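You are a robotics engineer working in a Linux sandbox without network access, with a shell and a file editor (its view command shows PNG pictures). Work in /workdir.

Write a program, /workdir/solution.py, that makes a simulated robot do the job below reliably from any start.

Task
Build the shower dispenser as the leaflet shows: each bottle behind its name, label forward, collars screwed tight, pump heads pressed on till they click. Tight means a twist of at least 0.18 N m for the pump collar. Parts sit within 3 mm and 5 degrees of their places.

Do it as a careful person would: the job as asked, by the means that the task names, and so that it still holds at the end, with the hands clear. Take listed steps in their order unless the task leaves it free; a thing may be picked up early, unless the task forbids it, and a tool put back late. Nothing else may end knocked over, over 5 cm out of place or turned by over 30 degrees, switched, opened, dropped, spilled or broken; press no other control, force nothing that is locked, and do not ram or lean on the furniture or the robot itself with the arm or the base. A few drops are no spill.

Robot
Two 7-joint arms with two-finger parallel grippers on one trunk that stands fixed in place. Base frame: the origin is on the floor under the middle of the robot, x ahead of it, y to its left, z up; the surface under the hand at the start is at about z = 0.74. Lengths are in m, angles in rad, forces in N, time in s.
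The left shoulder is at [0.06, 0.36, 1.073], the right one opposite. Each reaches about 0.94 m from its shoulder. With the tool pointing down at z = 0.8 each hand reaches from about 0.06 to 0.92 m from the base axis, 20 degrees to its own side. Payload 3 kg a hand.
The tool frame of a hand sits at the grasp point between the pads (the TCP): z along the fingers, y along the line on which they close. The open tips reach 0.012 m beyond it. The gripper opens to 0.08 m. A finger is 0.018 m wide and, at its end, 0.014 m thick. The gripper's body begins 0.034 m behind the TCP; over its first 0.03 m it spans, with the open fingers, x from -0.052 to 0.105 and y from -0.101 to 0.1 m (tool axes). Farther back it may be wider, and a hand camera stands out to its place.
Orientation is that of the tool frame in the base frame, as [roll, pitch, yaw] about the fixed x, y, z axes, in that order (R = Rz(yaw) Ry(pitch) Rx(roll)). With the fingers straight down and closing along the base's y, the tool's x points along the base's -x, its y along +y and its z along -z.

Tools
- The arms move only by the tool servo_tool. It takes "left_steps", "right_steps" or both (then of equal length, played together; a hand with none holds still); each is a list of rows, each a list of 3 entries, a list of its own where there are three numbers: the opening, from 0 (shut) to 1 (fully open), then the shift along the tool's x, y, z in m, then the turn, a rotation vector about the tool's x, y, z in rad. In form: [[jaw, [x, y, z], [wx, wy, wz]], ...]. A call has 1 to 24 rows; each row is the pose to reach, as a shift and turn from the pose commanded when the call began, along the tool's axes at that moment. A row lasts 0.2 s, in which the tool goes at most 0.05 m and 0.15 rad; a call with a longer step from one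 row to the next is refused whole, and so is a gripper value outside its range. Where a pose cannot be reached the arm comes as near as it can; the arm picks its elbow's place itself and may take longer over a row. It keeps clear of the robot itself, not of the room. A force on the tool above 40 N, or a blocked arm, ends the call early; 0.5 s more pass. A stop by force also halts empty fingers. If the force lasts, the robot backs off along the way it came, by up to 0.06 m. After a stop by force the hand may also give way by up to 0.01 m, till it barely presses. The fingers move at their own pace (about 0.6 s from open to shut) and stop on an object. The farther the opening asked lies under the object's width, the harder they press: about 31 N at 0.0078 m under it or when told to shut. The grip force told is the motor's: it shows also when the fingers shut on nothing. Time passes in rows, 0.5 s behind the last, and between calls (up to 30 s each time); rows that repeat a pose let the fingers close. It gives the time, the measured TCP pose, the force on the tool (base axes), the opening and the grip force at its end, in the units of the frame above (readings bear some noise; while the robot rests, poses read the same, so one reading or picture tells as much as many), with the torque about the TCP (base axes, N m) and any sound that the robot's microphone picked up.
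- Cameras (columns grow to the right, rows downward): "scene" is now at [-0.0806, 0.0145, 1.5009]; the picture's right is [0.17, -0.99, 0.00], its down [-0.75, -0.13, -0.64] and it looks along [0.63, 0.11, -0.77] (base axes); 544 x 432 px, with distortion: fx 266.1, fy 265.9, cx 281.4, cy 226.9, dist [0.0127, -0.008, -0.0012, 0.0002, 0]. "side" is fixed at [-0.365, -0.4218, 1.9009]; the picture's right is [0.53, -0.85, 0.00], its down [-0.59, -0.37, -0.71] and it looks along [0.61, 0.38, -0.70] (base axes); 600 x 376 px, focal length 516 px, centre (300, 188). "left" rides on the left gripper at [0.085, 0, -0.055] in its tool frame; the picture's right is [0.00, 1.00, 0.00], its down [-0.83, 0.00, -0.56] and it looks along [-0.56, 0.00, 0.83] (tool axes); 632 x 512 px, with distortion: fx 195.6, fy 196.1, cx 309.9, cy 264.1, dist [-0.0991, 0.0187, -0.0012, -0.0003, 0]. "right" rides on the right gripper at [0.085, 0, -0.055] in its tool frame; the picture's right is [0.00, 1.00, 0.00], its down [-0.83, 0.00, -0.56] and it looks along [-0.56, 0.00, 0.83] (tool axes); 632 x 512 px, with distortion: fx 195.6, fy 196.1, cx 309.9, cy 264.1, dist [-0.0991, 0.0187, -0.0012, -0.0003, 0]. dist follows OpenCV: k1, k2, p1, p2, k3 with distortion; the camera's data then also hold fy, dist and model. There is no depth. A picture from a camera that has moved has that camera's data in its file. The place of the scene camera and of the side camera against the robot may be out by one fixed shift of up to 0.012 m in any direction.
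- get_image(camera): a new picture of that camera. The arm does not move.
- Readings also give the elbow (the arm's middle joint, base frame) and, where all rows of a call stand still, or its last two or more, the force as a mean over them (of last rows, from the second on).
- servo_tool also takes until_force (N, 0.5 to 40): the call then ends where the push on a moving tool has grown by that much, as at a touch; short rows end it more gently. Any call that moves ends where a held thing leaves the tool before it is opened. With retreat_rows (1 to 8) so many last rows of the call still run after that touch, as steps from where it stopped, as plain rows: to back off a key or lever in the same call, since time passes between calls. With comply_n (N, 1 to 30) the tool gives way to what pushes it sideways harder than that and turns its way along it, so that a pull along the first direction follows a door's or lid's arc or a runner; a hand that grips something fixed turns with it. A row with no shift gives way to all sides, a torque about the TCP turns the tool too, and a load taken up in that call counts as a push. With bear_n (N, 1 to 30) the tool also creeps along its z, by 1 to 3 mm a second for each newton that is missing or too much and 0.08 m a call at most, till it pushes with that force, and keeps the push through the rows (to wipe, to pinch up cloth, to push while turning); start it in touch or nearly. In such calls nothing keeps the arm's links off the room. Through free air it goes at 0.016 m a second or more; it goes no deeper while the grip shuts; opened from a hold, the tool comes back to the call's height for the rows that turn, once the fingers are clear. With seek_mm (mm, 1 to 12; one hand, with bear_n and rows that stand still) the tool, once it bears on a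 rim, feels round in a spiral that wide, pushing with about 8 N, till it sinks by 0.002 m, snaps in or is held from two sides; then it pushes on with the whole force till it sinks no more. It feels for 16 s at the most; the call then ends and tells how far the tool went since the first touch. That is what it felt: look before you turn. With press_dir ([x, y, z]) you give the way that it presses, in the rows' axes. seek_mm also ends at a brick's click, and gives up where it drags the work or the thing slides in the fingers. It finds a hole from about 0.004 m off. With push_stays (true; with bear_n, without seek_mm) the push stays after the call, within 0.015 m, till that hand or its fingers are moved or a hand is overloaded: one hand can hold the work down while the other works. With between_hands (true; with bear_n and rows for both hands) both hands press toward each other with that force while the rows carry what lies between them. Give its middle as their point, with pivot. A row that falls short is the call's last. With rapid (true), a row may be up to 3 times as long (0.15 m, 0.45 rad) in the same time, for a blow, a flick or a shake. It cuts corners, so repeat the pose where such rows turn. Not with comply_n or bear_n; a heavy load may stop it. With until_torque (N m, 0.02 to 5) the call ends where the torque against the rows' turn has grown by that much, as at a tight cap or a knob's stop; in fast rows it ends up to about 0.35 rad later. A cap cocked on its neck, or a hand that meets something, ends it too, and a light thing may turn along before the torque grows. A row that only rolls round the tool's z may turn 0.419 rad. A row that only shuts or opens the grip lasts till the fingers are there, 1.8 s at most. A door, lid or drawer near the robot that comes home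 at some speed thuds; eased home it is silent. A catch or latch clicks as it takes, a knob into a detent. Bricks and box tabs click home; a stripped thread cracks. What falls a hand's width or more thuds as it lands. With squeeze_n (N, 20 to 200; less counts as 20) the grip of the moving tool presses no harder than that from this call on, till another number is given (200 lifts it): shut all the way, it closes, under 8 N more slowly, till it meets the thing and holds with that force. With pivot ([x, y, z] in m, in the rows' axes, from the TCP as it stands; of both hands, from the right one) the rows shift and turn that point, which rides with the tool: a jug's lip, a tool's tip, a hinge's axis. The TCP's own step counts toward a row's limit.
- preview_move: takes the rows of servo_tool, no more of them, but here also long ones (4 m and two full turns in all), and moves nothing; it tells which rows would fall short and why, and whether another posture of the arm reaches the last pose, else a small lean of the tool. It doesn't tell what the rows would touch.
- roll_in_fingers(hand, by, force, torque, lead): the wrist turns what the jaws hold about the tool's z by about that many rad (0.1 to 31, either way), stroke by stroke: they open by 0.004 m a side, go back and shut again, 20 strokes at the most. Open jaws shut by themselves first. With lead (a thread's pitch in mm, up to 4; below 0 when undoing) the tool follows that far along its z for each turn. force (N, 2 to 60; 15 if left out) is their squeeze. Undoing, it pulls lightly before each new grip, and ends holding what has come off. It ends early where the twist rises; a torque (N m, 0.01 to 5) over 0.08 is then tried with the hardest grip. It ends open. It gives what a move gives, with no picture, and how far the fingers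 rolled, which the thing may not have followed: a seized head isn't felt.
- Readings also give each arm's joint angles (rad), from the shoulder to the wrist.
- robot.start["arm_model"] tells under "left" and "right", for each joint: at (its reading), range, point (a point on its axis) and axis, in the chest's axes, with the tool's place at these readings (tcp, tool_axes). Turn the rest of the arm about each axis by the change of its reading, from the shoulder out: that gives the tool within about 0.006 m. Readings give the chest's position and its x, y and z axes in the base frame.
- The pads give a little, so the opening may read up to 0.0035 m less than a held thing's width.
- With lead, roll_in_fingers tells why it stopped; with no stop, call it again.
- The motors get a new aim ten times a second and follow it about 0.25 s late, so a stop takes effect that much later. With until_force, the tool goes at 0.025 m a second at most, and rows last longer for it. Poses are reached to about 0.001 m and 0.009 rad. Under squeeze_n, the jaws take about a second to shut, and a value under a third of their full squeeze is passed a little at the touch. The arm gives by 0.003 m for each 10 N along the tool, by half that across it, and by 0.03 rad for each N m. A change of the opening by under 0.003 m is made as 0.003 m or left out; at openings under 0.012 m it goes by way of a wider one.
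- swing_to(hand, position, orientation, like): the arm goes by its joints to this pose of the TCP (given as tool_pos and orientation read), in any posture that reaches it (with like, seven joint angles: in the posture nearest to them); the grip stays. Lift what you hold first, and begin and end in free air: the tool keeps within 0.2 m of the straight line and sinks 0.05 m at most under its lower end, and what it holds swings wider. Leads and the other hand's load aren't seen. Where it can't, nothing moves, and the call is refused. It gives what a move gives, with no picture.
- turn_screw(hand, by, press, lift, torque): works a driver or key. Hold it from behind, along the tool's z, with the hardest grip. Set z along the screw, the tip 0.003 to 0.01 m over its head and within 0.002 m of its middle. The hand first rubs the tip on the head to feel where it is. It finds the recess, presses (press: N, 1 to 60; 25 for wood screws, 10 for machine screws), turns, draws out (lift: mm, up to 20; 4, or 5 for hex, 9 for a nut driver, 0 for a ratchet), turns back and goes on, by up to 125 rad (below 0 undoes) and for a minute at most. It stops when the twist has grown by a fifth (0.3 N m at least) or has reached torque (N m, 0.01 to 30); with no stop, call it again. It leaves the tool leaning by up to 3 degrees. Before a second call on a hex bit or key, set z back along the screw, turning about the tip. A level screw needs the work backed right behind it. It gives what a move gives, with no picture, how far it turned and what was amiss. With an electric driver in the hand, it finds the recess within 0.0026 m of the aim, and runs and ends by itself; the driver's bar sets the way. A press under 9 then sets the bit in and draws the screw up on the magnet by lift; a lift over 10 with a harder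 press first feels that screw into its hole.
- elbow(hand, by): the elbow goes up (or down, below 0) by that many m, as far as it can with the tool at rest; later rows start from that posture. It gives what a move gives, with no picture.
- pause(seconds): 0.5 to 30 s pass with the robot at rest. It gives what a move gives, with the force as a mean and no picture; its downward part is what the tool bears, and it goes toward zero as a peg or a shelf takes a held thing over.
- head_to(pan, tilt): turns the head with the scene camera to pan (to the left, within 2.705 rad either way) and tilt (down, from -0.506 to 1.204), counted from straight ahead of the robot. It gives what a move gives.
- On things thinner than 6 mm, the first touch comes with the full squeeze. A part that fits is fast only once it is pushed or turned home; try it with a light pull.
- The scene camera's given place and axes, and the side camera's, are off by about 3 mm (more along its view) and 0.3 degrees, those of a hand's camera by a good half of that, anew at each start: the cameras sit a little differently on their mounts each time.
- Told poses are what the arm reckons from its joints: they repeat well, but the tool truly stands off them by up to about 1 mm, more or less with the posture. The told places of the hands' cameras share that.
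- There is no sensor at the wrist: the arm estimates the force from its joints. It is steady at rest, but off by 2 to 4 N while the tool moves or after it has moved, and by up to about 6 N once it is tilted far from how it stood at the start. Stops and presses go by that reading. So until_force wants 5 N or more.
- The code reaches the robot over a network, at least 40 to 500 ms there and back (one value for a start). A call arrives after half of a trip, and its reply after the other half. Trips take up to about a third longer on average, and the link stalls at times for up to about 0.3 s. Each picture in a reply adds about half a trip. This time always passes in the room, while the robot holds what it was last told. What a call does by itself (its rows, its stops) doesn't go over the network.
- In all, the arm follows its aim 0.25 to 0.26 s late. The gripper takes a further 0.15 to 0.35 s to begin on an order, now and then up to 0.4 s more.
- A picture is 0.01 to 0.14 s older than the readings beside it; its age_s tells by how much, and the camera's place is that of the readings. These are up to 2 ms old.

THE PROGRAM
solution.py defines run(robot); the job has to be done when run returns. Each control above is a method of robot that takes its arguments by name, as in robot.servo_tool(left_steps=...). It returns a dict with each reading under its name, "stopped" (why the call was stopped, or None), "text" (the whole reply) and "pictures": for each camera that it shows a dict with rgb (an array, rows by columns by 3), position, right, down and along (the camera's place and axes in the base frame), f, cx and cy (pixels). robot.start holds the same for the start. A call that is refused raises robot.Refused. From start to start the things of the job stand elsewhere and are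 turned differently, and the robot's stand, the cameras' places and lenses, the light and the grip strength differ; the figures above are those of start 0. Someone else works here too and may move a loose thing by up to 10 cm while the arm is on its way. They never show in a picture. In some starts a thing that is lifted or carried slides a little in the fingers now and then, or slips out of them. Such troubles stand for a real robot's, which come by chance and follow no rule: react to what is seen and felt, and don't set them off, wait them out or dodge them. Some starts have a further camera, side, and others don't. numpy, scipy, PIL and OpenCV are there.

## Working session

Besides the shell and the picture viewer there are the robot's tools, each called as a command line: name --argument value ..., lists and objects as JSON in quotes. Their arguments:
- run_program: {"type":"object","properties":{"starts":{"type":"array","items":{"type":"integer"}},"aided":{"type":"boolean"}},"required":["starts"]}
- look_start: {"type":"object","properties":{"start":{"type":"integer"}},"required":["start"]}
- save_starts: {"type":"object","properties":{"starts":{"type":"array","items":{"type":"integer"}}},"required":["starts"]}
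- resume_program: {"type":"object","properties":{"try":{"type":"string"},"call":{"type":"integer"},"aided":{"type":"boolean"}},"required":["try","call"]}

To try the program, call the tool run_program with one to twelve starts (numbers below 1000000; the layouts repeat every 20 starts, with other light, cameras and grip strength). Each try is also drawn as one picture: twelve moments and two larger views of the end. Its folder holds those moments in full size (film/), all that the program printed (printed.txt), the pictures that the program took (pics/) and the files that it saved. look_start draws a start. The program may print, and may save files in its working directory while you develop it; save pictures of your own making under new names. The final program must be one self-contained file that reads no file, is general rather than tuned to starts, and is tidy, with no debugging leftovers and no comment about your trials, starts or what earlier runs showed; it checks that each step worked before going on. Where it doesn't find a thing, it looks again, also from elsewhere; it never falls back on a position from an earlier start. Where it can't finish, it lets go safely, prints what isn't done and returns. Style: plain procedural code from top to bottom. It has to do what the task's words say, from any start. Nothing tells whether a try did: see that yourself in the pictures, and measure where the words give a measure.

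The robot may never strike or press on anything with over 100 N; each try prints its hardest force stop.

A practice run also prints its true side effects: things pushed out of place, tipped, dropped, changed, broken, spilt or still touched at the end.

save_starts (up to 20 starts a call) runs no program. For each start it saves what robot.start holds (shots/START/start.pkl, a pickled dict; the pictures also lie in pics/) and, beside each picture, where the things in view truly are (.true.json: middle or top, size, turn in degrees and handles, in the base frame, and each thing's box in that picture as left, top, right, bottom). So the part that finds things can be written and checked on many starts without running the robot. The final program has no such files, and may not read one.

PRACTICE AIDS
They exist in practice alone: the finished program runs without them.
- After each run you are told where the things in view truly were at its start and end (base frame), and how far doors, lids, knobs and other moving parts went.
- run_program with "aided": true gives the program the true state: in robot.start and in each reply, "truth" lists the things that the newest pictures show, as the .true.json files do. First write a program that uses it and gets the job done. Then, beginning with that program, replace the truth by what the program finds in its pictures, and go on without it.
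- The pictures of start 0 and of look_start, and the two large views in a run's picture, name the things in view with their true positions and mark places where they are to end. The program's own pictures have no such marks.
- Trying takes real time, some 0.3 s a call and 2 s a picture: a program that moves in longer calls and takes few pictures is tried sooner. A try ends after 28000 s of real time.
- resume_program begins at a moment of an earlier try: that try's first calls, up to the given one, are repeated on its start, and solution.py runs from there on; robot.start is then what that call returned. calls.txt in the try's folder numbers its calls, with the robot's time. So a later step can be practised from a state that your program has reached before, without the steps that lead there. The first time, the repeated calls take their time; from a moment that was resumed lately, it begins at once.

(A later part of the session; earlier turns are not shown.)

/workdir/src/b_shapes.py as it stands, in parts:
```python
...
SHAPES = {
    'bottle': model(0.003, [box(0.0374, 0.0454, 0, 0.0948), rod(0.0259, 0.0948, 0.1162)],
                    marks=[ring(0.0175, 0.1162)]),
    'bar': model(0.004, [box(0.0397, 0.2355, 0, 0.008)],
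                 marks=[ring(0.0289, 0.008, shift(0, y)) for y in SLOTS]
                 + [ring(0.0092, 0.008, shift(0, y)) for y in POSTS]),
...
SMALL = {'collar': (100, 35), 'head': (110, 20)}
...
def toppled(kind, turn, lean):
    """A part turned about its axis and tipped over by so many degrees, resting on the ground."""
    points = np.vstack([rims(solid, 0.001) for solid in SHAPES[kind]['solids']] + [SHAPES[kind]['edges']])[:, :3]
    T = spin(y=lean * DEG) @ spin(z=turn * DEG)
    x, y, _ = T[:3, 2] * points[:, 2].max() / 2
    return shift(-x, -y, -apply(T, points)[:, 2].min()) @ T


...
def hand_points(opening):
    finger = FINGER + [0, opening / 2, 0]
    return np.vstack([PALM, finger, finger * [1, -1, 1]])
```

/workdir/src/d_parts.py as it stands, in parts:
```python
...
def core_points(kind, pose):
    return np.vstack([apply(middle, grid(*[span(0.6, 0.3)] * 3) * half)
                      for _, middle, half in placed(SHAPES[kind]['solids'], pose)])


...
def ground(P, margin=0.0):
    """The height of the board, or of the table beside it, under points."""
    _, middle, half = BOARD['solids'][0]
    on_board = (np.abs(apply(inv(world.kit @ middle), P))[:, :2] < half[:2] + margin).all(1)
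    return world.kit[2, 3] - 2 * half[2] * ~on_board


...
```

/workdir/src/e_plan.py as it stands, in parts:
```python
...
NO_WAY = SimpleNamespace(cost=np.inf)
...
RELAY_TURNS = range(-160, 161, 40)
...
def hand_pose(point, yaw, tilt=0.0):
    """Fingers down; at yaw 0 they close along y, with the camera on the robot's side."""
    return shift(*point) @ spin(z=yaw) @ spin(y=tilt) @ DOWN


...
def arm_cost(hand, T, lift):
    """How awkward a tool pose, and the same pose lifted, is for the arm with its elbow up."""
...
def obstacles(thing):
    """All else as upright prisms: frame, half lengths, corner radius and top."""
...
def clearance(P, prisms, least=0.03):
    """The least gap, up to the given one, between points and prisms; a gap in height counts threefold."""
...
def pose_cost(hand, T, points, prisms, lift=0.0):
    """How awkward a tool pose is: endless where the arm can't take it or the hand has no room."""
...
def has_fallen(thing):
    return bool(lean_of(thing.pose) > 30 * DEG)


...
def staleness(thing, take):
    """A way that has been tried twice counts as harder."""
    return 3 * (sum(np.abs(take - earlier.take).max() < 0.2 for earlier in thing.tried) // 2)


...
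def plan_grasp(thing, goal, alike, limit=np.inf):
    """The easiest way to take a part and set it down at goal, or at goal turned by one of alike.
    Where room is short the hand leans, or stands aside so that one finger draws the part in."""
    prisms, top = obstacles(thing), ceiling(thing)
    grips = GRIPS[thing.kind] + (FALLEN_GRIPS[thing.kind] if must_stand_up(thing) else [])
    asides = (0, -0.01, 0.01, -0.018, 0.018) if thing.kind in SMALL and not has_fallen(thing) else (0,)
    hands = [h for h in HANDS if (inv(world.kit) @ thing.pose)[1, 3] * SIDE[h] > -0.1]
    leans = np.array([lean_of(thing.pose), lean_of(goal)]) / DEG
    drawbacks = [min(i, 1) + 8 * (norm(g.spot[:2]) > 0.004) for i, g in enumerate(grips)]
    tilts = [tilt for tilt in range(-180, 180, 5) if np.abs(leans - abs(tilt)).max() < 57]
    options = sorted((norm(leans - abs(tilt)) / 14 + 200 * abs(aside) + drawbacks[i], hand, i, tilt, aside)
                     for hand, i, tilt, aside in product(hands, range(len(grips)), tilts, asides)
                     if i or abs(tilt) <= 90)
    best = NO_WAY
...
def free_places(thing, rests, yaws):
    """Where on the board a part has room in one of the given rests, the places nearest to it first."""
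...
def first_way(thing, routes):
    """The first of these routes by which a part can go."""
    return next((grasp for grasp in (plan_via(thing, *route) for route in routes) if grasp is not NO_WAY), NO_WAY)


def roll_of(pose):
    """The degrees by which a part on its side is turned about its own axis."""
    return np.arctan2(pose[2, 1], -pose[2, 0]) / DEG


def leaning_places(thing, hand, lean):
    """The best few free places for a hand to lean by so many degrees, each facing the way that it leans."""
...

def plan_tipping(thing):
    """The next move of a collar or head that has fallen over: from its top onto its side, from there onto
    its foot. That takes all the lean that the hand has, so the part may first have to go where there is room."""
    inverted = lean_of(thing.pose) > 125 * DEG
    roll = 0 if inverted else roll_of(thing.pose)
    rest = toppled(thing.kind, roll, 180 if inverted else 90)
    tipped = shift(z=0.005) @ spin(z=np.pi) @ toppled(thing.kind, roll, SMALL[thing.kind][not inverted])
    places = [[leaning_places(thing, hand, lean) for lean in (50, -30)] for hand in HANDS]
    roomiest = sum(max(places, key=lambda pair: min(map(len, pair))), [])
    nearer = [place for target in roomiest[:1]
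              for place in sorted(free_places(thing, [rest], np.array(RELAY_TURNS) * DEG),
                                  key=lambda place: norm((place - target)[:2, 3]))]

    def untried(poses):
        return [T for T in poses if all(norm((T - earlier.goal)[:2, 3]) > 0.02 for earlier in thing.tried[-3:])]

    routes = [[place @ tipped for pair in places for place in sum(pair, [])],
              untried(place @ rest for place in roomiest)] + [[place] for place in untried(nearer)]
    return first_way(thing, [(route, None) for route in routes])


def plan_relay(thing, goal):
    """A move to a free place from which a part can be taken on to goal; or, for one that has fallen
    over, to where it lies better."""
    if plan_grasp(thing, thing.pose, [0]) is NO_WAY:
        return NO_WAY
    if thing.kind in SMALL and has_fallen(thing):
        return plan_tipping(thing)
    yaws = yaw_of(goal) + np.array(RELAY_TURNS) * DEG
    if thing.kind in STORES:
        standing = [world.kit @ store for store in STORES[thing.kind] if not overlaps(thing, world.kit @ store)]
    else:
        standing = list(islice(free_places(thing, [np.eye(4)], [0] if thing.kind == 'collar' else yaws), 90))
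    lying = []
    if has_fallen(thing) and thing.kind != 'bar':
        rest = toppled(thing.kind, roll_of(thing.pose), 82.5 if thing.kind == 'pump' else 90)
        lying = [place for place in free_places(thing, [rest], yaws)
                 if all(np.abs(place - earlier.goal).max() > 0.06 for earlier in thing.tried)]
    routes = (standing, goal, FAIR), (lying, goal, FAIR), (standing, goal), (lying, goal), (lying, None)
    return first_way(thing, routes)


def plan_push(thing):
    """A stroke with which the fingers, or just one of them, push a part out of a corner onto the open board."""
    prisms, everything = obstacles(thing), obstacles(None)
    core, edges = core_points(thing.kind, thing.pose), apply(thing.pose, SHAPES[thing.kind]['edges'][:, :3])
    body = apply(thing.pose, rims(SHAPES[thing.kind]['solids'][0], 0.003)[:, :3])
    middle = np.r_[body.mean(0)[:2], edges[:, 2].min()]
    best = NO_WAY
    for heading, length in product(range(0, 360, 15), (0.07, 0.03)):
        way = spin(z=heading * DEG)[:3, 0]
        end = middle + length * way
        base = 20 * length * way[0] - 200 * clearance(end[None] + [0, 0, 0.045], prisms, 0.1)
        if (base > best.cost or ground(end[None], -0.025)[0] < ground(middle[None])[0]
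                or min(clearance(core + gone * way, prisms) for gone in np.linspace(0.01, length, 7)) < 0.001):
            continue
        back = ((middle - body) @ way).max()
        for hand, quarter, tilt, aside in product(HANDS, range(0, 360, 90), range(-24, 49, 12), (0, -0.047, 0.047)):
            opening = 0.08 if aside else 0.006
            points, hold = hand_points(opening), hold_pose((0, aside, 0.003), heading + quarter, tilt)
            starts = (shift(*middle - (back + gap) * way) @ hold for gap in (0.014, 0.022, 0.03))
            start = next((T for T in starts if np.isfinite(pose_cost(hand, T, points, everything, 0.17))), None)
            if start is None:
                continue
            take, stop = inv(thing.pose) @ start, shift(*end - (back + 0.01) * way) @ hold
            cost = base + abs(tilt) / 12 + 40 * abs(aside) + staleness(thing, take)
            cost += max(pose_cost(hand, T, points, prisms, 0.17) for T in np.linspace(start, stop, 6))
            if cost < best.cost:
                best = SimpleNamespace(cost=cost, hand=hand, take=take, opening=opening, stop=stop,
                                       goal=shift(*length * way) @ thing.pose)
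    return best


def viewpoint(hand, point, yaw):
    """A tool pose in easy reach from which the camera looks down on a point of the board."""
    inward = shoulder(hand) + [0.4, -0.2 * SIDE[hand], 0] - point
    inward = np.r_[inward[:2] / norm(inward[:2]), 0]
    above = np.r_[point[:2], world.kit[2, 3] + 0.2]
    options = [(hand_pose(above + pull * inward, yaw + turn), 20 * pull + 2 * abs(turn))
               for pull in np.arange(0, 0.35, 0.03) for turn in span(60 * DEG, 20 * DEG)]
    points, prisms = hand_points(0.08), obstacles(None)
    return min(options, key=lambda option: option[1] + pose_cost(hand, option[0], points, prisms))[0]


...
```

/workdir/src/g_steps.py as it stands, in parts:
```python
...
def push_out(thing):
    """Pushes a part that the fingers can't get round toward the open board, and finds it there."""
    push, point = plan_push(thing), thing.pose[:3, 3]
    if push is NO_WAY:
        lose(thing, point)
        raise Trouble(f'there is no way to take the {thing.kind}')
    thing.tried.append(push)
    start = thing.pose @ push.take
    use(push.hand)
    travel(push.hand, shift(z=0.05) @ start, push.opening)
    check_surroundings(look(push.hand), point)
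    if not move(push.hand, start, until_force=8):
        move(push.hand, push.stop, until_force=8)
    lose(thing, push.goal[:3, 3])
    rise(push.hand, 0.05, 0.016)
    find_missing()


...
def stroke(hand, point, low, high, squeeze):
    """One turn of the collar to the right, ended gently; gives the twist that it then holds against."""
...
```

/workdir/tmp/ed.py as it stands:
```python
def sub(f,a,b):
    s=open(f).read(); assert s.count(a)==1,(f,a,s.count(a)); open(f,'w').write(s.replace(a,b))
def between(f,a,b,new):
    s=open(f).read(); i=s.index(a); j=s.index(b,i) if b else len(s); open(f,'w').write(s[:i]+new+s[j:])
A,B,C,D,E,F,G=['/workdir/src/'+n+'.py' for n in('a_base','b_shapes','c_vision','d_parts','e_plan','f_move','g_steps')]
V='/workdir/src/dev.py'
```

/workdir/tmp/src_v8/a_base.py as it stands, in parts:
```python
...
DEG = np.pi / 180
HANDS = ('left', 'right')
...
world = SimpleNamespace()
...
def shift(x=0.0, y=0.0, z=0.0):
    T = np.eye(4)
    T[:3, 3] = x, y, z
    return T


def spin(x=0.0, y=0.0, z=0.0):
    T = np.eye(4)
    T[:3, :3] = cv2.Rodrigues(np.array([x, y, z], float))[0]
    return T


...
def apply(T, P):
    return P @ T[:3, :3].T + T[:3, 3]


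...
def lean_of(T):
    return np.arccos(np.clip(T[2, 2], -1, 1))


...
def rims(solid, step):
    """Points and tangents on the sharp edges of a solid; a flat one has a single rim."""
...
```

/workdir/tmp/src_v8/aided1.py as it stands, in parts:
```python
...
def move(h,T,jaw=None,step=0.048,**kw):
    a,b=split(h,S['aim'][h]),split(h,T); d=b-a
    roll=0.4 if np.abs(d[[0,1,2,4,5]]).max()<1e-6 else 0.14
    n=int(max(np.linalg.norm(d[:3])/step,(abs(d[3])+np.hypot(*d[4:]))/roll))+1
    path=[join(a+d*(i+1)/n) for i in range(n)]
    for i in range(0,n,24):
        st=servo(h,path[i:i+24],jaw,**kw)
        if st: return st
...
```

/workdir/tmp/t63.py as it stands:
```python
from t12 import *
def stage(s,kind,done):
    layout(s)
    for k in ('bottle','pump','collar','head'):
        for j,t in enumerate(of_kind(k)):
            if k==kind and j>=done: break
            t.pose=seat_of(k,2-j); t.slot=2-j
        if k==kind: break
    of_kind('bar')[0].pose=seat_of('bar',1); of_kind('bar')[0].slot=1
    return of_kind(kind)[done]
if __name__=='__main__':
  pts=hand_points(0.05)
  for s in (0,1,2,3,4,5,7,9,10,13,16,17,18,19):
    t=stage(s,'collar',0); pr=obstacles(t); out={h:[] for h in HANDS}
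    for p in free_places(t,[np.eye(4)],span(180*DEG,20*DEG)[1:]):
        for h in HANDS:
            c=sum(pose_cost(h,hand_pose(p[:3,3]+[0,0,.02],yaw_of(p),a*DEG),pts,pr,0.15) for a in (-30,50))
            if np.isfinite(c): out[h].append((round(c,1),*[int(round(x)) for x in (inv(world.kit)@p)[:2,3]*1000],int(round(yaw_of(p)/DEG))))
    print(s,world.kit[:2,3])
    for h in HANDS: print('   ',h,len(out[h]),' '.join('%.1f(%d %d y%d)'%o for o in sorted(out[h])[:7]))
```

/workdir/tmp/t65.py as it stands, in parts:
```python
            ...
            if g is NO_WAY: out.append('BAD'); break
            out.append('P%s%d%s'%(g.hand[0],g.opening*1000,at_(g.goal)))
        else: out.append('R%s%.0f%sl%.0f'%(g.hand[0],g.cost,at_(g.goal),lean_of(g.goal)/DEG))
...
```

```bash
cd /workdir/tmp && cat > e71.py <<'EOF'
from ed import *
sub(E,'''if thing.kind in SMALL and not has_fallen(thing) else (0,)''','''if thing.kind in SMALL else (0,)''')
between(E,'def plan_tipping','def plan_relay','''def plan_tipping(thing, carrier):
    """The next move of a collar or head that has fallen over: from its top onto its side, from there onto its foot.
    That takes all the lean that a hand has, so the carrier may first bring it to where there is room, or nearer."""
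    inverted = lean_of(thing.pose) > 125 * DEG
    roll = 0 if inverted else roll_of(thing.pose)
    rest = toppled(thing.kind, roll, 180 if inverted else 90)
    tipped = shift(z=0.005) @ spin(z=np.pi) @ toppled(thing.kind, roll, SMALL[thing.kind][not inverted])
    places = [[leaning_places(thing, hand, lean) for lean in (50, -30)] for hand in HANDS]
    roomy = [place @ rest for place in max(places, key=lambda pair: min(map(len, pair)))[0]]
    nearer = [place for place in free_places(thing, [rest], np.array([0] if inverted else RELAY_TURNS) * DEG)
              if roomy and np.isfinite(arm_cost(carrier, hand_pose(place[:3, 3], 0), 0.17))]
    nearer.sort(key=lambda place: norm((place - roomy[0])[:2, 3]))

    def untried(poses):
        return [T for T in poses if all(norm((T - earlier.goal)[:2, 3]) > 0.02 for earlier in thing.tried[-3:])]

    routes = [[place @ tipped for pair in places for place in sum(pair, [])], untried(roomy)]
    return first_way(thing, [(route, None) for route in routes + [[place] for place in untried(nearer)]])


''')
sub(E,'''    if plan_grasp(thing, thing.pose, [0]) is NO_WAY:
        return NO_WAY
    if thing.kind in SMALL and has_fallen(thing):
        return plan_tipping(thing)
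''','''    lifting = plan_grasp(thing, thing.pose, [0])
    if lifting is NO_WAY:
        return NO_WAY
    if thing.kind in SMALL and has_fallen(thing):
        return plan_tipping(thing, lifting.hand)
''')
between(E,'def plan_push','def viewpoint','''def plan_push(thing):
    """A stroke with which the fingers, or just one of them, slide a part out of a corner onto the open board:
    from behind or, where they have no room for that, by its top."""
    prisms, everything = obstacles(thing), obstacles(None)
    core = core_points(thing.kind, thing.pose)
    body = apply(thing.pose, rims(SHAPES[thing.kind]['solids'][0], 0.003)[:, :3])
    middle, height = np.r_[body.mean(0)[:2], body[:, 2].min()], np.ptp(body[:, 2])
    strokes = []
    for heading, length in product(range(0, 360, 15), (0.02, 0.04, 0.07)):
        way = spin(z=heading * DEG)[:3, 0]
        end = middle[None] + length * way
        if (ground(end, -0.025) >= ground(middle[None])
                and all(clearance(core + gone * way, prisms) > 0.001 for gone in np.linspace(0.01, length, 7))):
            room = clearance(end + [0, 0, 0.07], prisms, 0.12)
            behind = [-(((middle - body) @ way).max() + gap) * way + [0, 0, 0.003] for gap in (0.014, 0.026)]
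            on_top = [share * ((body - middle) @ way).max() * way + [0, 0, height + 0.002] for share in (0, 0.7)]
            strokes += [(drawback + 40 * length * way[0] - 200 * room, heading, length * way, middle + offset)
                        for drawback, offset in zip((0, 0.5, 5, 7), behind + on_top)]
    best = NO_WAY
    for base, heading, slide, spot in sorted(strokes, key=lambda stroke: stroke[0]):
        if base > best.cost - 1:
            break
        by_top = spot[2] > middle[2] + 0.004
        for hand, yaw, tilt, aside in product(HANDS, range(heading, heading + 360, 15 if by_top else 90),
                                              range(-24, 49, 12), (0, -0.047, 0.047)):
            opening = 0.08 if aside else 0.006
            points, start = hand_points(opening), shift(*spot) @ hand_pose((0, 0, 0), yaw * DEG, tilt * DEG)
            start = shift(z=0.009 * abs(np.sin(tilt * DEG))) @ start @ shift(0, aside, -0.012)
            take = inv(thing.pose) @ start
            cost = base + abs(tilt) / 12 + 40 * abs(aside) + staleness(thing, take)
            if cost < best.cost and np.isfinite(pose_cost(hand, start, points, everything, 0.17)):
                cost += max(pose_cost(hand, shift(*share * slide) @ start, points, prisms, 0.17)
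                            for share in np.linspace(0, 1, 6))
                if cost < best.cost:
                    best = SimpleNamespace(cost=cost, hand=hand, take=take, opening=opening, slide=shift(*slide),
                                           by_top=by_top, goal=shift(*slide) @ thing.pose)
    return best


''')
sub(G,'''    if not move(push.hand, start, until_force=8):
        move(push.hand, push.stop, until_force=8)
''','''    move(push.hand, shift(z=-0.008 * push.by_top) @ start, until_force=6)
    move(push.hand, push.slide @ world.aim[push.hand], until_force=12)
''')
EOF
python3 e71.py && sed -i "s/out.append('P%s%d%s'%(g.hand\[0\],g.opening\*1000,at_(g.goal)))/out.append('PT'[int(g.by_top)]+'%s%d%s'%(g.hand[0],g.opening*1000,at_(g.goal)))/" t65.py
(timeout 570 python3 t65.py 30 1 > o1.txt 2>&1 &) ; timeout 570 python3 t65.py 30 2 > o2.txt 2>&1; cat o1.txt o2.txt
```

```text
0 1 collar 1 (-49 -190) lean 90 Tr6(-119 -190) Rr9(-149 -96)l35 r1 45s
1 8 head 0 (-112 -209) lean 180 Rr12(-151 -142)l110 Rr2(-96 97)l90 Rl10(-159 253)l90 Rl5(72 300)l20 l2 97s
2 15 collar 2 (-40 -253) lean 90 Pr80(-75 -314) Rr11(-146 -101)l35 r1 46s
3 2 collar 0 (15 -126) lean 90 BAD 33s
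4 9 collar 1 (-40 -248) lean 90 Rr8(-146 -201)l35 r1 38s
5 16 head 2 (-159 -285) lean 90 Rr5(-152 -91)l90 Rl2(-159 300)l90 Rl5(72 300)l20 l2 50s
6 3 head 0 (-57 -80) lean 0 Tl6(-127 -80) l5t10 14s
8 17 head 0 (-167 -215) lean 90 Rr7(-147 -151)l20 r2 23s
10 11 collar 2 (-23 -164) lean 180 Rr9(-149 -93)l100 Rr4(-149 -96)l35 r1 125s
12 5 head 0 (-86 -166) lean 180 Rr7(-151 -142)l110 Rr2(-96 97)l90 Rl5(-159 300)l90 Rl5(72 300)l20 l2 83s
0 2 head 0 (-65 -142) lean 180 Rr7(-149 -92)l110 Rl2(-159 303)l90 Rl5(-108 101)l20 l10a 53s
2 16 collar 0 (-74 -121) lean 90 Rr4(-149 -96)l35 l2t5 42s
3 3 collar 1 (-59 -199) lean 180 Rr9(-149 -93)l100 Rr4(-149 -96)l35 r1 130s
5 17 collar 0 (-6 -137) lean 180 Tr80(-67 -172) Rr15(-151 -93)l100 Rr4(-149 -96)l35 r1 175s
7 11 collar 0 (-45 -134) lean 90 Tr80(-113 -153) Rr8(-146 -101)l35 r2t10 71s
```

```bash
cd /workdir && ls && ls tmp | head -150 && cat build.sh && wc -l src/*.py && cat src/a_base.py
```

```text
build.sh
pics
runs
shots
solution.py
src
start0
tmp
a.png
b.png
ba.pkl
ba.py
base.py
c.png
cam.py
dump.py
e1.py
e2.py
e3.py
e4.py
e60.py
e61.py
e62.py
e63.py
e64.py
e65.py
e66.py
e67.py
e70.py
e71.py
ed.py
exp.py
geo.py
geo2.py
h.py
hk.py
inj_drop.py
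inj_move.py
inj_relay.py
inj_topple.py
logs.py
m.png
m0.png
m1.png
m12.png
m2.png
mkdrop.sh
mont.py
mount.pkl
mount.py
o.png
o1.py
o1.txt
o2.txt
old
pm.py
q.py
resume.py
slips.py
solution_clean_036.py
solution_clean_049.py
src_v1
src_v2
src_v3
src_v4
src_v5
src_v6
src_v7
src_v8
sum.py
sumd.sh
t1.py
t10.py
t11.py
t12.py
t13.py
t2.py
t20.py
t21.py
t3.py
t30.py
t31.py
t32.py
t33.py
t34.py
t35.py
t36.py
t37.py
t38.py
t4.py
t40.py
t41.py
t42.py
t43.py
t44.py
t45.py
t46.py
t47.py
t48.py
t5.py
t50.py
t51.py
t52.py
t53.py
t54.py
t55.py
t56.py
t57.py
t58.py
t59.py
t6.py
t60.py
t61.py
t62.py
t63.py
t64.py
t65.py
t7.py
t8.py
t9.py
tw.py
up.py
v1.py
vis.py
#!/bin/bash
cd /workdir
if [ "$1" = dev ]; then cat src/[a-z]_*.py src/dev.py > solution.py; else cat src/[a-z]_*.py > solution.py; fi
python3 -m py_compile solution.py && wc -l solution.py; rm -rf __pycache__
   150 src/a_base.py
   265 src/aided1.py
   146 src/b_shapes.py
   265 src/c_vision.py
   239 src/d_parts.py
   136 src/dev.py
   395 src/e_plan.py
   140 src/f_move.py
   526 src/g_steps.py
   127 src/v0.py
  2389 total
"""Builds the shower dispenser as its leaflet shows.

Order of work: three bottles into the caddy, the locking bar over their necks, three pumps,
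three collars screwed tight, three pump heads pressed on.

Everything is found by laying models of the parts on the edges in the hand cameras' pictures.
Poses are 4 x 4 matrices in the base frame. The kit frame lies on the board under the middle of
the caddy, with the name plates toward -x. A part's frame lies in the middle of its foot, with
its label or spout toward -x.
"""
from functools import lru_cache
from itertools import islice, product
from types import SimpleNamespace

import cv2
import numpy as np
from numpy.linalg import inv, norm
from scipy.spatial.transform import Rotation

DEG = np.pi / 180
HANDS = ('left', 'right')
SIDE = {'left': 1, 'right': -1}
DOWN = np.diag([-1.0, 1.0, -1.0, 1.0])

# What the program knows at present: the robot, its last reply, the kit, the parts, the hands.
world = SimpleNamespace()


class Trouble(Exception):
    """A step did not go as it should."""


# ---------------------------------------------------------------- poses and solids

def shift(x=0.0, y=0.0, z=0.0):
    T = np.eye(4)
    T[:3, 3] = x, y, z
    return T


def spin(x=0.0, y=0.0, z=0.0):
    T = np.eye(4)
    T[:3, :3] = cv2.Rodrigues(np.array([x, y, z], float))[0]
    return T


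def twist(d):
    return shift(*d[:3]) @ spin(*d[3:])


def untwist(T):
    return np.r_[T[:3, 3], Rotation.from_matrix(T[:3, :3]).as_rotvec()]


def apply(T, P):
    return P @ T[:3, :3].T + T[:3, 3]


def wrap(angle):
    return (angle + np.pi) % (2 * np.pi) - np.pi


def yaw_of(T):
    return np.arctan2(T[1, 0], T[0, 0])


def lean_of(T):
    return np.arccos(np.clip(T[2, 2], -1, 1))


def grid(*axes):
    return np.stack(np.meshgrid(*axes, indexing='ij'), -1).reshape(-1, len(axes))


def span(reach, step):
    return step * np.arange(-round(reach / step), round(reach / step) + 1)


def box(x, y, z0, z1, at=np.eye(4)):
    """A solid is (is it round, pose of its middle, half sizes)."""
    return False, at @ shift(z=(z0 + z1) / 2), np.array([x, y, z1 - z0]) / 2


def rod(diameter, z0, z1, at=np.eye(4)):
    return True, at @ shift(z=(z0 + z1) / 2), np.array([diameter, diameter, z1 - z0]) / 2


def placed(solids, T):
    return [(is_round, T @ middle, half) for is_round, middle, half in solids]


def line_points(a, b, step):
    """Rows of point and tangent along a line."""
    a, b = np.array(a, float), np.array(b, float)
    n = max(1, round(norm(b - a) / step))
    points = a + np.outer((np.arange(n) + 0.5) / n, b - a)
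    return np.hstack([points, np.tile((b - a) / norm(b - a), (n, 1))])


def carried(T, edges):
    return np.hstack([apply(T, edges[:, :3]), edges[:, 3:] @ T[:3, :3].T])


def rims(solid, step):
    """Points and tangents on the sharp edges of a solid; a flat one has a single rim."""
    is_round, T, (a, b, c) = solid
    levels = (c, -c) if c else (0,)
    if is_round:
        t = np.linspace(0, 2 * np.pi, max(10, int(2 * np.pi * a / step)), endpoint=False)
        lines = [np.c_[a * np.cos(t), a * np.sin(t), 0 * t + z, -np.sin(t), np.cos(t), 0 * t] for z in levels]
    else:
        corners = [(a, b), (-a, b), (-a, -b), (a, -b)]
        lines = [line_points((*corners[i - 1], z), (*corners[i], z), step) for i in range(4) for z in levels]
        lines += [line_points((x, y, -c), (x, y, c), step) for x, y in corners if c]
    return carried(T, np.vstack(lines))


def flanks(solid, eye, step):
    """Points and tangents on the two lines that bound a rod as seen from eye."""
    _, T, (radius, _, c) = solid
    x, y, _ = (eye - T[:3, 3]) @ T[:3, :3]
    aside = np.arccos(min(1, radius / max(np.hypot(x, y), 1e-9)))
    feet = [(radius * np.cos(t), radius * np.sin(t)) for t in np.arctan2(y, x) + np.array([aside, -aside])]
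    return carried(T, np.vstack([line_points((*foot, -c), (*foot, c), step) for foot in feet]))


def hidden(P, eye, solids, grow):
    """Which points have one of the solids between them and the eye."""
    out = np.zeros(len(P), bool)
    for is_round, T, half in solids:
        half = half + grow
        p = (P - T[:3, 3]) @ T[:3, :3]
        d = (eye - T[:3, 3]) @ T[:3, :3] - p + 1e-12
        t0, t1 = (-half - p) / d, (half - p) / d
        enter, leave = np.minimum(t0, t1).max(1), np.maximum(t0, t1).min(1)
        if is_round:
            a, b = (d[:, :2] ** 2).sum(1), (p[:, :2] * d[:, :2]).sum(1)
            root = np.sqrt(np.maximum(b * b - a * ((p[:, :2] ** 2).sum(1) - half[0] ** 2), 0))
            enter, leave = np.maximum(enter, (-b - root) / a), np.minimum(leave, (-b + root) / a)
        out |= np.maximum(enter, 0) < np.minimum(leave, 1)
    return out


def ring(diameter, z, at=np.eye(4)):
    return rod(diameter, z, z, at)


def model(step, sharp=(), blunt=(), marks=()):
    """A shape made of solids with sharp rims, solids without, and flat marks on them."""
    return dict(step=step, solids=[*sharp, *blunt], edges=np.vstack([rims(s, step) for s in (*sharp, *marks)]))
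```

```bash
cd /workdir && cat src/g_steps.py
```

```text
# ---------------------------------------------------------------- finding everything

def overview(hand):
    """Places from which a hand sees its half of the board from two sides."""
    return [(apply(world.kit, np.array([x, y * SIDE[hand], 0])), yaw_of(world.kit) + yaw * SIDE[hand] * DEG)
            for x, y, yaw in ((-0.08, 0.05, 0), (-0.03, 0.23, 0), (0, 0.23, -90))]


def find_work_place():
    """Finds the kit and calibrates both cameras on it; gives the pictures taken for that."""
    for x in (None, 0.4, 0.55):
        for hand in HANDS if x else ():
            move(hand, hand_pose((x, 0.22 * SIDE[hand], 1.08), 0))
        world.kit = world.caddy = find_kit([snapshot(hand) for hand in HANDS])
        if world.kit is not None:
            break
    else:
        raise Trouble('the kit is not to be seen')
    park('left')
    views = []
    for hand, kit_sigma in (('right', 0.005), ('left', 0.001)):
        own = views_from(hand, overview(hand), snapshot)
        kit = calibrate(hand, own, kit_sigma)
        if not views:
            world.kit = world.caddy = kit
        world.bias[hand] = world.kit @ inv(kit)
        views += own
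    for view in views:
        view['tool'] = world.bias[view['hand']] @ view['tool']
        align(view)
    return views


def survey():
    """Finds all parts; gives the bottle for each slot, by the colours of bottles and name plates."""
    views = find_work_place()
    for kind in KINDS:
        locate(of_kind(kind), views, apply(world.kit, np.array([-0.03, 0, 0])), 0.38)
    find_missing()
    plates = [apply(world.caddy, grid([-0.0312], y + span(0.024, 0.002), np.arange(0.009, 0.022, 0.002)))
              for y in SLOTS]
    order = np.argsort([redness(plate, views, solids_of(world.things)) for plate in plates])
    for bottle in of_kind('bottle'):
        bottle.hue = bottle_hue(bottle.pose, views, blockers_for(bottle))
    return dict(zip(order, sorted(of_kind('bottle'), key=lambda t: t.hue)))


def lose(thing, point):
    thing.pose, thing.last_seen = None, point.copy()


def drop_stale(views, point):
    """Forgets the places of the loose parts round a point that the pictures show to be empty."""
    for thing in world.things:
        if thing.pose is not None and thing.slot is None and norm((thing.pose[:3, 3] - point)[:2]) < 0.2:
            _, support, shown = fit_resting(thing, thing.pose, views)
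            if support < 0.25 and shown > 0.8:
                lose(thing, thing.pose[:3, 3])


def look_round(thing):
    """Looks for a part round the place where it was last seen."""
    point = thing.last_seen
    side = (inv(world.kit) @ shift(*point))[1, 3]
    hand = world.busy if abs(side) < 0.1 else 'left' if side > 0 else 'right'
    views = views_from(hand, [(point, easy_yaw(hand, point) + SIDE[hand] * turn * DEG) for turn in (50, -40)])
    drop_stale(views, point)
    if thing.seat is not None and norm((thing.seat[:3, 3] - point)[:2]) < 0.03:
        thing.pose, support = fit_seated(thing, thing.seat, views)
        if support < SURE or not is_near(thing, thing.seat, 0.025):
            thing.pose = None
    locate([thing], views, point, 0.17, thorough=True)


def find_missing():
    """Looks for parts that are not where they were: round their last place, then everywhere."""
    for thing in world.things:
        if thing.pose is None and thing.last_seen is not None:
            look_round(thing)
    for far_side in (False, True):
        if all(t.pose is not None for t in world.things):
            return
        views = []
        for hand in sorted(HANDS, key=lambda h: h != world.busy):
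            places = overview(hand)
            if far_side:
                places = [(point + [0.09, 0, 0], yaw - SIDE[hand] * 60 * DEG) for point, yaw in places]
            views += views_from(hand, places)
        for kind in KINDS:
            locate(of_kind(kind), views, world.kit[:3, 3], 0.55)
    for thing in world.things:
        if thing.pose is None:
            raise Trouble(f'a {thing.kind} is not to be found')


def check_surroundings(view, point):
    drop_stale([view], point)
    if any(t.pose is None for t in world.things):
        raise Trouble('a part has been moved')


def check_loose_parts(view, thing):
    """Follows the part to be taken, and makes sure that it and those round it are still there."""
    start = thing.pose
    thing.pose, support, _ = fit_any_turn(thing, start, [view])
    if support < 0.38:
        lose(thing, start[:3, 3])
    check_surroundings(view, start[:3, 3])
    if thing.kind == 'bottle':
        read_label(thing, view)
    change = untwist(inv(start) @ thing.pose)
    if norm(change[:3]) > 0.004 or norm(change[3:]) > 8 * DEG:
        raise Trouble(f'the {thing.kind} is not quite where it was')


def make_sure_of_label(bottle):
    """Looks squarely at the broad faces of a standing bottle till it is clear which has the label."""
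    hand = 'left' if (inv(world.kit) @ bottle.pose)[1, 3] > -0.1 else 'right'
    easy = easy_yaw(hand, bottle.pose[:3, 3])
    for yaw in sorted(yaw_of(bottle.pose) + np.array([0, np.pi]), key=lambda yaw: abs(wrap(yaw - easy))):
        if bottle.label_weight < 0.5:
            point = bottle.pose[:3, 3] - 0.07 * np.array([np.cos(yaw), np.sin(yaw), 0])
            read_label(bottle, views_from(hand, [(point, yaw)])[0])


# ---------------------------------------------------------------- taking and setting down

def holds(hand):
    return reading(hand, 'grip_force') > 5 and -0.005 < reading(hand, 'opening') - world.width < 0.003


def pick(thing, grasp):
    hand = grasp.hand
    use(hand)
    travel(hand, shift(z=0.05) @ thing.pose @ grasp.take, grasp.opening)
    above = look(hand)
    check_loose_parts(above, thing)
    if move(hand, thing.pose @ grasp.take, until_force=8):
        if world.aim[hand][2, 3] - (thing.pose @ grasp.take)[2, 3] > 0.002:
            raise Trouble(f'the hand met something on its way to the {thing.kind}')
    view = snapshot(hand)
    pose, _, _ = fit_resting(thing, thing.pose, [above, view], height=0.0005)
    if fit_resting(thing, pose, [view], FINE[-1:])[1] < 0.28 or norm((pose - thing.pose)[:3, 3]) > 0.004:
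        raise Trouble(f'the {thing.kind} is not between the fingers')
    world.width = grasp.width
    set_jaws(hand, 0, squeeze_n=200)
    if not holds(hand):
        raise Trouble(f'the fingers did not close on the {thing.kind}')
    # The fingers draw the part to their middle.
    aside = (inv(view['tool']) @ grip_frame(view['tool'], pose))[1, 3] + grasp.across
    world.held, world.in_hand = thing, shift(y=-aside) @ inv(view['tool']) @ pose
    world.origin = thing.pose = view['tool'] @ world.in_hand
    world.taken_at, world.fast = view['tool'], False


def seat_over(base, goal, view):
    """The goal, moved over the top of the part underneath as the picture shows that."""
    shape = shape_of(base)
    top = shift(z=shape['edges'][:, 2].max())
    pose, support, _ = fit(shape, base.pose, [view], blockers_for(base), base.pose @ top,
                           [0.001, 0.001, 0.0001, 0.006, 0.006, 0.01])
    if support > 0.3:
        base.pose = pose
    return shift(*(base.pose @ top - goal)[:2, 3]) @ goal


def line_up(thing, hand, goal, base, height):
    """Brings the held part over its goal and measures both; gives the goal as seen."""
    for _ in range(3):
        move(hand, shift(z=height) @ goal @ inv(world.in_hand), step=0.02)
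        if not holds(hand):
            raise Trouble(f'the {thing.kind} has left the fingers')
        view, shifted = (look(hand), np.eye(4)) if world.relayed else look_at_caddy(hand)
        if norm((shifted @ goal - goal)[:3, 3]) > 0.01:
            raise Trouble('the caddy has been moved')
        goal = shifted @ goal
        thing.pose = fit_held(thing, view)
        change = untwist(inv(view['tool'] @ world.in_hand) @ thing.pose)
        world.in_hand = inv(view['tool']) @ thing.pose
        if base:
            goal = seat_over(base, goal, view)
        if norm(change[:3]) < 0.002 and norm(change[3:]) < 3 * DEG:
            break
        ready = shift(z=KINDS[thing.kind].above) @ goal @ inv(world.in_hand)
        if clearance(apply(ready, PALM), obstacles(thing)) < 0.001:
            raise Trouble(f'the {thing.kind} has slid too far in the fingers')
    return goal


def press_down(hand, depth):
    """A firm, slow push straight down."""
    move(hand, shift(z=-depth) @ world.aim[hand], step=0.001, until_force=28)


def is_fast(hand):
    """Whether the held head is on its stem: it has clicked, or the collar under it follows a short pull."""
    if not world.fast:
        start = world.aim[hand]
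        collar = min(of_kind('collar'), key=lambda t: norm((t.pose - start)[:2, 3]))
        rise(hand, 0.008, 0.003)
        pose, _ = fit_seated(collar, collar.pose, [snapshot(hand)])
        world.fast = pose[2, 3] - collar.pose[2, 3] > 0.003
        move(hand, start, step=0.003)
    return world.fast


def clicks_on(hand, went_in):
    """Presses the held head home, unless it stands on the stem's rim; tells whether it has taken hold."""
    if not (went_in or is_fast(hand)):
        return False
    press_down(hand, 0.02)
    return is_fast(hand)


def lower(thing, hand, goal, base):
    """Carries the held part to its goal and lets it down till it rests there.
    Where it catches on a rim, it tries again a little to each side."""
    kind = KINDS[thing.kind]
    slack = 0.012 if world.relayed and thing.kind not in STORES else kind.slack
    high = max(kind.above, ceiling(thing) - goal[2, 3])
    travel(hand, shift(z=high) @ goal @ inv(world.in_hand))
    if high > kind.above + 0.005:
        goal = line_up(thing, hand, goal, base, high)
    for aside in 0.0012 * np.array([(0, 0), (-1, 0), (1, 0), (0, -1), (0, 1)]):
        goal = line_up(thing, hand, goal, base, kind.above)
        seated = shift(*world.aim[hand][:2, :2] @ aside) @ goal @ inv(world.in_hand)
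        move(hand, shift(z=kind.above - 0.002) @ seated)
        move(hand, shift(z=-0.004) @ seated, until_force=8)
        went_in = world.aim[hand][2, 3] - seated[2, 3] < slack
        if thing.kind == 'head' and base:
            went_in = clicks_on(hand, went_in)
        if went_in:
            return goal
        rise(hand, seated[2, 3] + kind.above - world.aim[hand][2, 3], 0.016)
    raise Trouble(f'the {thing.kind} does not go in')


def let_go(hand):
    thing = world.held
    thing.pose = tool_pose(hand) @ world.in_hand
    set_jaws(hand, world.width + 0.01)
    world.held = None
    rise(hand, 0.05, 0.025)


def see_at(thing, seat, view):
    """Measures a part that should now rest at seat or a little over it."""
    thing.pose, support = fit_seated(thing, seat, [view])
    if support < 0.36:
        lose(thing, seat[:3, 3])
        raise Trouble(f'the {thing.kind} is not where it was put')
    if thing.kind == 'bottle':
        read_label(thing, view)
    if thing.kind == 'head':
        thing.pose = fit_any_turn(thing, thing.pose, [view])[0]


def seat_of(kind, slot):
    return world.caddy @ shift(0, SLOTS[slot], KINDS[kind].seat)


def is_near(thing, goal, height):
    d = thing.pose[:3, 3] - goal[:3, 3]
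    return norm(d[:2]) < 0.0035 and -0.007 < d[2] < height


def faces(thing, goal):
    turned = min(abs(wrap(yaw_of(thing.pose) - yaw_of(goal) - turn * DEG)) for turn in KINDS[thing.kind].alike)
    return turned < 3.5 * DEG and lean_of(thing.pose) < 4 * DEG


def free_hand():
    """Puts back what is still held, unless it is a head on its stem, and opens the fingers."""
    hand, thing = world.busy, world.held
    wait(1.0)
    world.aim[hand] = tool_pose(hand)
    if thing and holds(hand):
        back = (thing.seat if world.fast and not world.relayed else world.origin) @ inv(world.in_hand)
        if np.isinf(arm_cost(hand, back, 0)) and not world.fast:
            back = world.taken_at
        if norm((world.aim[hand] - back)[:2, 3]) > 0.01:
            travel(hand, shift(z=KINDS[thing.kind].above) @ back)
        drop = max(0, (world.aim[hand] - back)[2, 3] + 0.002)
        move(hand, shift(z=-drop) @ world.aim[hand], until_force=8)
        let_go(hand)
    elif thing:
        world.held = None
        lose(thing, world.aim[hand][:3, 3])
    if world.opening[hand] == 0:
        set_jaws(hand, reading(hand, 'opening') + 0.01)


def regain():
    """After trouble: frees the hand, looks for what is missing, and checks the caddy's place."""
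    for tries_left in (2, 1, 0):
        try:
            free_hand()
            find_missing()
            travel(world.busy, viewpoint(world.busy, world.caddy[:3, 3], yaw_of(world.caddy)))
            look_at_caddy(world.busy)
            return
        except Trouble:
            if not tries_left:
                raise


def persist(step, *arguments):
    """Repeats a step till it tells that it is done, clearing up after any trouble."""
    reason = 'a part does not come to sit in its place'
    for _ in range(24):
        try:
            if step(*arguments):
                return
        except Trouble as error:
            reason = str(error)
            regain()
    raise Trouble(reason)


def push_out(thing):
    """Pushes a part that the fingers can't get round toward the open board, and finds it there."""
    push, point = plan_push(thing), thing.pose[:3, 3]
    if push is NO_WAY:
        lose(thing, point)
        raise Trouble(f'there is no way to take the {thing.kind}')
    thing.tried.append(push)
    start = thing.pose @ push.take
    use(push.hand)
    travel(push.hand, shift(z=0.05) @ start, push.opening)
    check_surroundings(look(push.hand), point)
    move(push.hand, shift(z=-0.008 * push.by_top) @ start, until_force=6)
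    move(push.hand, push.slide @ world.aim[push.hand], until_force=12)
    lose(thing, push.goal[:3, 3])
    rise(push.hand, 0.05, 0.016)
    find_missing()


def bring(thing, slot, base):
    """Takes a part to its seat, or to a place from which it can be taken there."""
    thing.seat = seat_of(thing.kind, slot)
    if thing.kind == 'bottle' and not has_fallen(thing):
        make_sure_of_label(thing)
    grasp = NO_WAY if must_stand_up(thing) else plan_grasp(thing, thing.seat, KINDS[thing.kind].alike)
    world.relayed = grasp is NO_WAY
    if world.relayed:
        grasp, base = plan_relay(thing, thing.seat), None
    if grasp is NO_WAY:
        push_out(thing)
        return
    thing.tried.append(grasp)
    tipped = thing.kind in SMALL and has_fallen(thing)
    pick(thing, grasp)
    goal = lower(thing, grasp.hand, grasp.goal, base)
    let_go(grasp.hand)
    if tipped:
        lose(thing, goal[:3, 3])
        find_missing()
    else:
        see_at(thing, goal, look(grasp.hand))


def install(thing, slot, base=None):
    """One try at putting a part in its place; tells whether it sits there."""
    def sits():
        seat = seat_of(thing.kind, slot)
        return is_near(thing, seat, 0.002) and faces(thing, seat)

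    if thing.kind == 'head':
        if not is_near(thing, seat_of('head', slot), 0.012):
            bring(thing, slot, base)
        elif not faces(thing, world.caddy):
            turn_spout(thing)
        if is_near(thing, seat_of('head', slot), 0.012):
            press_home(thing)
    elif not sits():
        bring(thing, slot, base)
    if sits():
        thing.slot = slot
    return thing.slot is not None


def turn_spout(head):
    """Turns a head on its stem till the spout points to the front."""
    turn = spin(z=wrap(yaw_of(world.caddy) - yaw_of(head.pose)))
    grasp = plan_grasp(head, head.pose @ turn, [0])
    if grasp is NO_WAY:
        raise Trouble('there is no way to turn a pump head')
    pick(head, grasp)
    move(grasp.hand, head.pose @ turn @ inv(world.in_hand), step=0.01)
    let_go(grasp.hand)


def press_home(head):
    """Presses on a head's top with the shut fingers, which seats it fully and sets it straight.
    Then looks at it from the side, where its spout stands out against the bar."""
    hand, touch = plan_press(head.pose[:3, 3] + [0, 0, 0.034])
    use(hand)
    travel(hand, touch, 0)
    press_down(hand, 0.024)
    move(hand, shift(z=0.02) @ touch)
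    set_jaws(hand, 0.06)
    see_at(head, shift(*head.pose[:3, 3]) @ spin(z=yaw_of(world.caddy)), look(hand))


# ---------------------------------------------------------------- screwing

def stroke(hand, point, low, high, squeeze):
    """One turn of the collar to the right, ended gently; gives the twist that it then holds against."""
    move(hand, hand_pose(point, high), 0.042)
    set_jaws(hand, 0, squeeze_n=squeeze)
    if not 0.029 < reading(hand, 'opening') < 0.037:
        raise Trouble('the fingers did not close on the collar')
    unloaded = reading(hand, 'wrist_torque')[2]
    sink = 0.0005 + PITCH * (high - low) / (2 * np.pi)
    move(hand, hand_pose(point - [0, 0, sink], low + 7 * DEG), until_torque=0.28)
    for _ in range(4):
        servo(hand, [world.aim[hand] @ spin(z=turn * DEG) for turn in (3.5, 7)])
        loaded = reading(hand, 'wrist_torque')[2]
        if loaded - unloaded > 0.3 or split(hand, world.aim[hand])[3] < low + 7 * DEG:
            break
    set_jaws(hand, 0.042, squeeze_n=200)
    return loaded - reading(hand, 'wrist_torque')[2]


def screw(collar):
    """Turns a collar down till two strokes in a row show well over the twist that is asked;
    tells whether it is then down on its neck."""
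    hand, low, high = plan_strokes(collar)
    use(hand)
    height = world.kit[2, 3] + 0.13
    travel(hand, hand_pose((*collar.pose[:2, 3], height + 0.045), high), 0.046)
    view, _ = look_at_caddy(hand)
    see_at(collar, collar.pose, view)
    point = np.r_[collar.pose[:2, 3], height]
    move(hand, hand_pose(point + [0, 0, 0.035], high), step=0.02)
    if move(hand, hand_pose(point, high), until_force=8) and world.aim[hand][2, 3] > height + 0.002:
        raise Trouble('the hand met something on its way to the collar')
    twists = [0, 0]
    while min(twists[-2:]) < 0.22 or sum(twists[-2:]) < 0.6:
        if (len(twists) - 6) * (high - low) > 1000 * DEG:
            raise Trouble('a collar does not get tight')
        slips = sum(now < 0.3 and max(before, now) > 0.13 for before, now in zip(twists, twists[1:]))
        twists.append(stroke(hand, point, low, high, 25 + 2 * slips))
    rise(hand, 0.045)
    view, _ = look_at_caddy(hand)
    seat = shift(*collar.pose[:2, 3], world.kit[2, 3] + SCREWED_SEAT)
    see_at(collar, seat, view)
    return is_near(collar, seat, 0.002)


# ---------------------------------------------------------------- the job

def in_slot(kind, slot):
    return next(t for t in of_kind(kind) if t.slot == slot)


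def urgency(bottle):
    """A bottle that has dropped on or beside the caddy goes first; one that lies elsewhere waits for more room.
    One that gives trouble again and again lets the others have their turn."""
    x, y, _ = apply(inv(world.caddy) @ bottle.pose, np.array([0, 0, 0.055]))
    if plan_grasp(bottle, bottle.pose, [0]) is NO_WAY:
        return -np.inf
    return (1 if abs(x) < 0.11 and abs(y) < 0.13 else -has_fallen(bottle)) - len(bottle.tried) // 4


def install_bottles(bottles):
    """One try with the next bottle; tells whether all are in."""
    slot = max((slot for slot in range(3) if bottles[slot].slot is None), key=lambda s: urgency(bottles[s]))
    install(bottles[slot], slot)
    return all(bottle.slot is not None for bottle in bottles.values())


def install_any(kind, slot, under):
    """One try with the loose part of a kind that is at the slot already, or is the easiest to bring."""
    seat = seat_of(kind, slot)
    thing = min((t for t in of_kind(kind) if t.slot is None),
                key=lambda t: -1 if is_near(t, seat, 0.03) else plan_grasp(t, seat, KINDS[kind].alike).cost)
    return install(thing, slot, in_slot(under, slot))


def build(undone):
    persist(install_bottles, survey())
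    undone.remove('bottles')
    persist(install, of_kind('bar')[0], 1)
    undone.remove('locking bar')
    for slot in (2, 1, 0):
        persist(install_any, 'pump', slot, 'bottle')
    undone.remove('pumps')
    for slot in (2, 1, 0):
        persist(install_any, 'collar', slot, 'pump')
        persist(screw, in_slot('collar', slot))
    undone.remove('collars')
    for slot in (2, 1, 0):
        persist(install_any, 'head', slot, 'pump')
    undone.remove('pump heads')


def stand_clear():
    """Takes the working hand away from the work, empty."""
    if world.busy:
        free_hand()
        park(world.busy)


def run(robot):
    kinds = ['bar'] + ['bottle', 'pump', 'collar', 'head'] * 3
    vars(world).update(robot=robot, reply=robot.start, kit=None, mount={}, bias={},
                       busy=None, held=None, fast=False, relayed=False)
    world.things = [SimpleNamespace(kind=kind, pose=None, last_seen=None, seat=None, slot=None, hue=None,
                                    label_weight=0.0, tried=[]) for kind in kinds]
    world.correction = {hand: np.eye(4) for hand in HANDS}
    world.opening = {hand: 0.08 for hand in HANDS}
    world.aim = {hand: tool_pose(hand) for hand in HANDS}
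    undone = ['bottles', 'locking bar', 'pumps', 'collars', 'pump heads']
    try:
        build(undone)
    except (Trouble, robot.Refused) as error:
        print(f'Stopped: {error}. Not done: {", ".join(undone)}.')
    try:
        stand_clear()
    except (Trouble, robot.Refused) as error:
        print(f'The hand is not clear of the work: {error}.')
    if not undone:
        print('The dispenser is built.')
```

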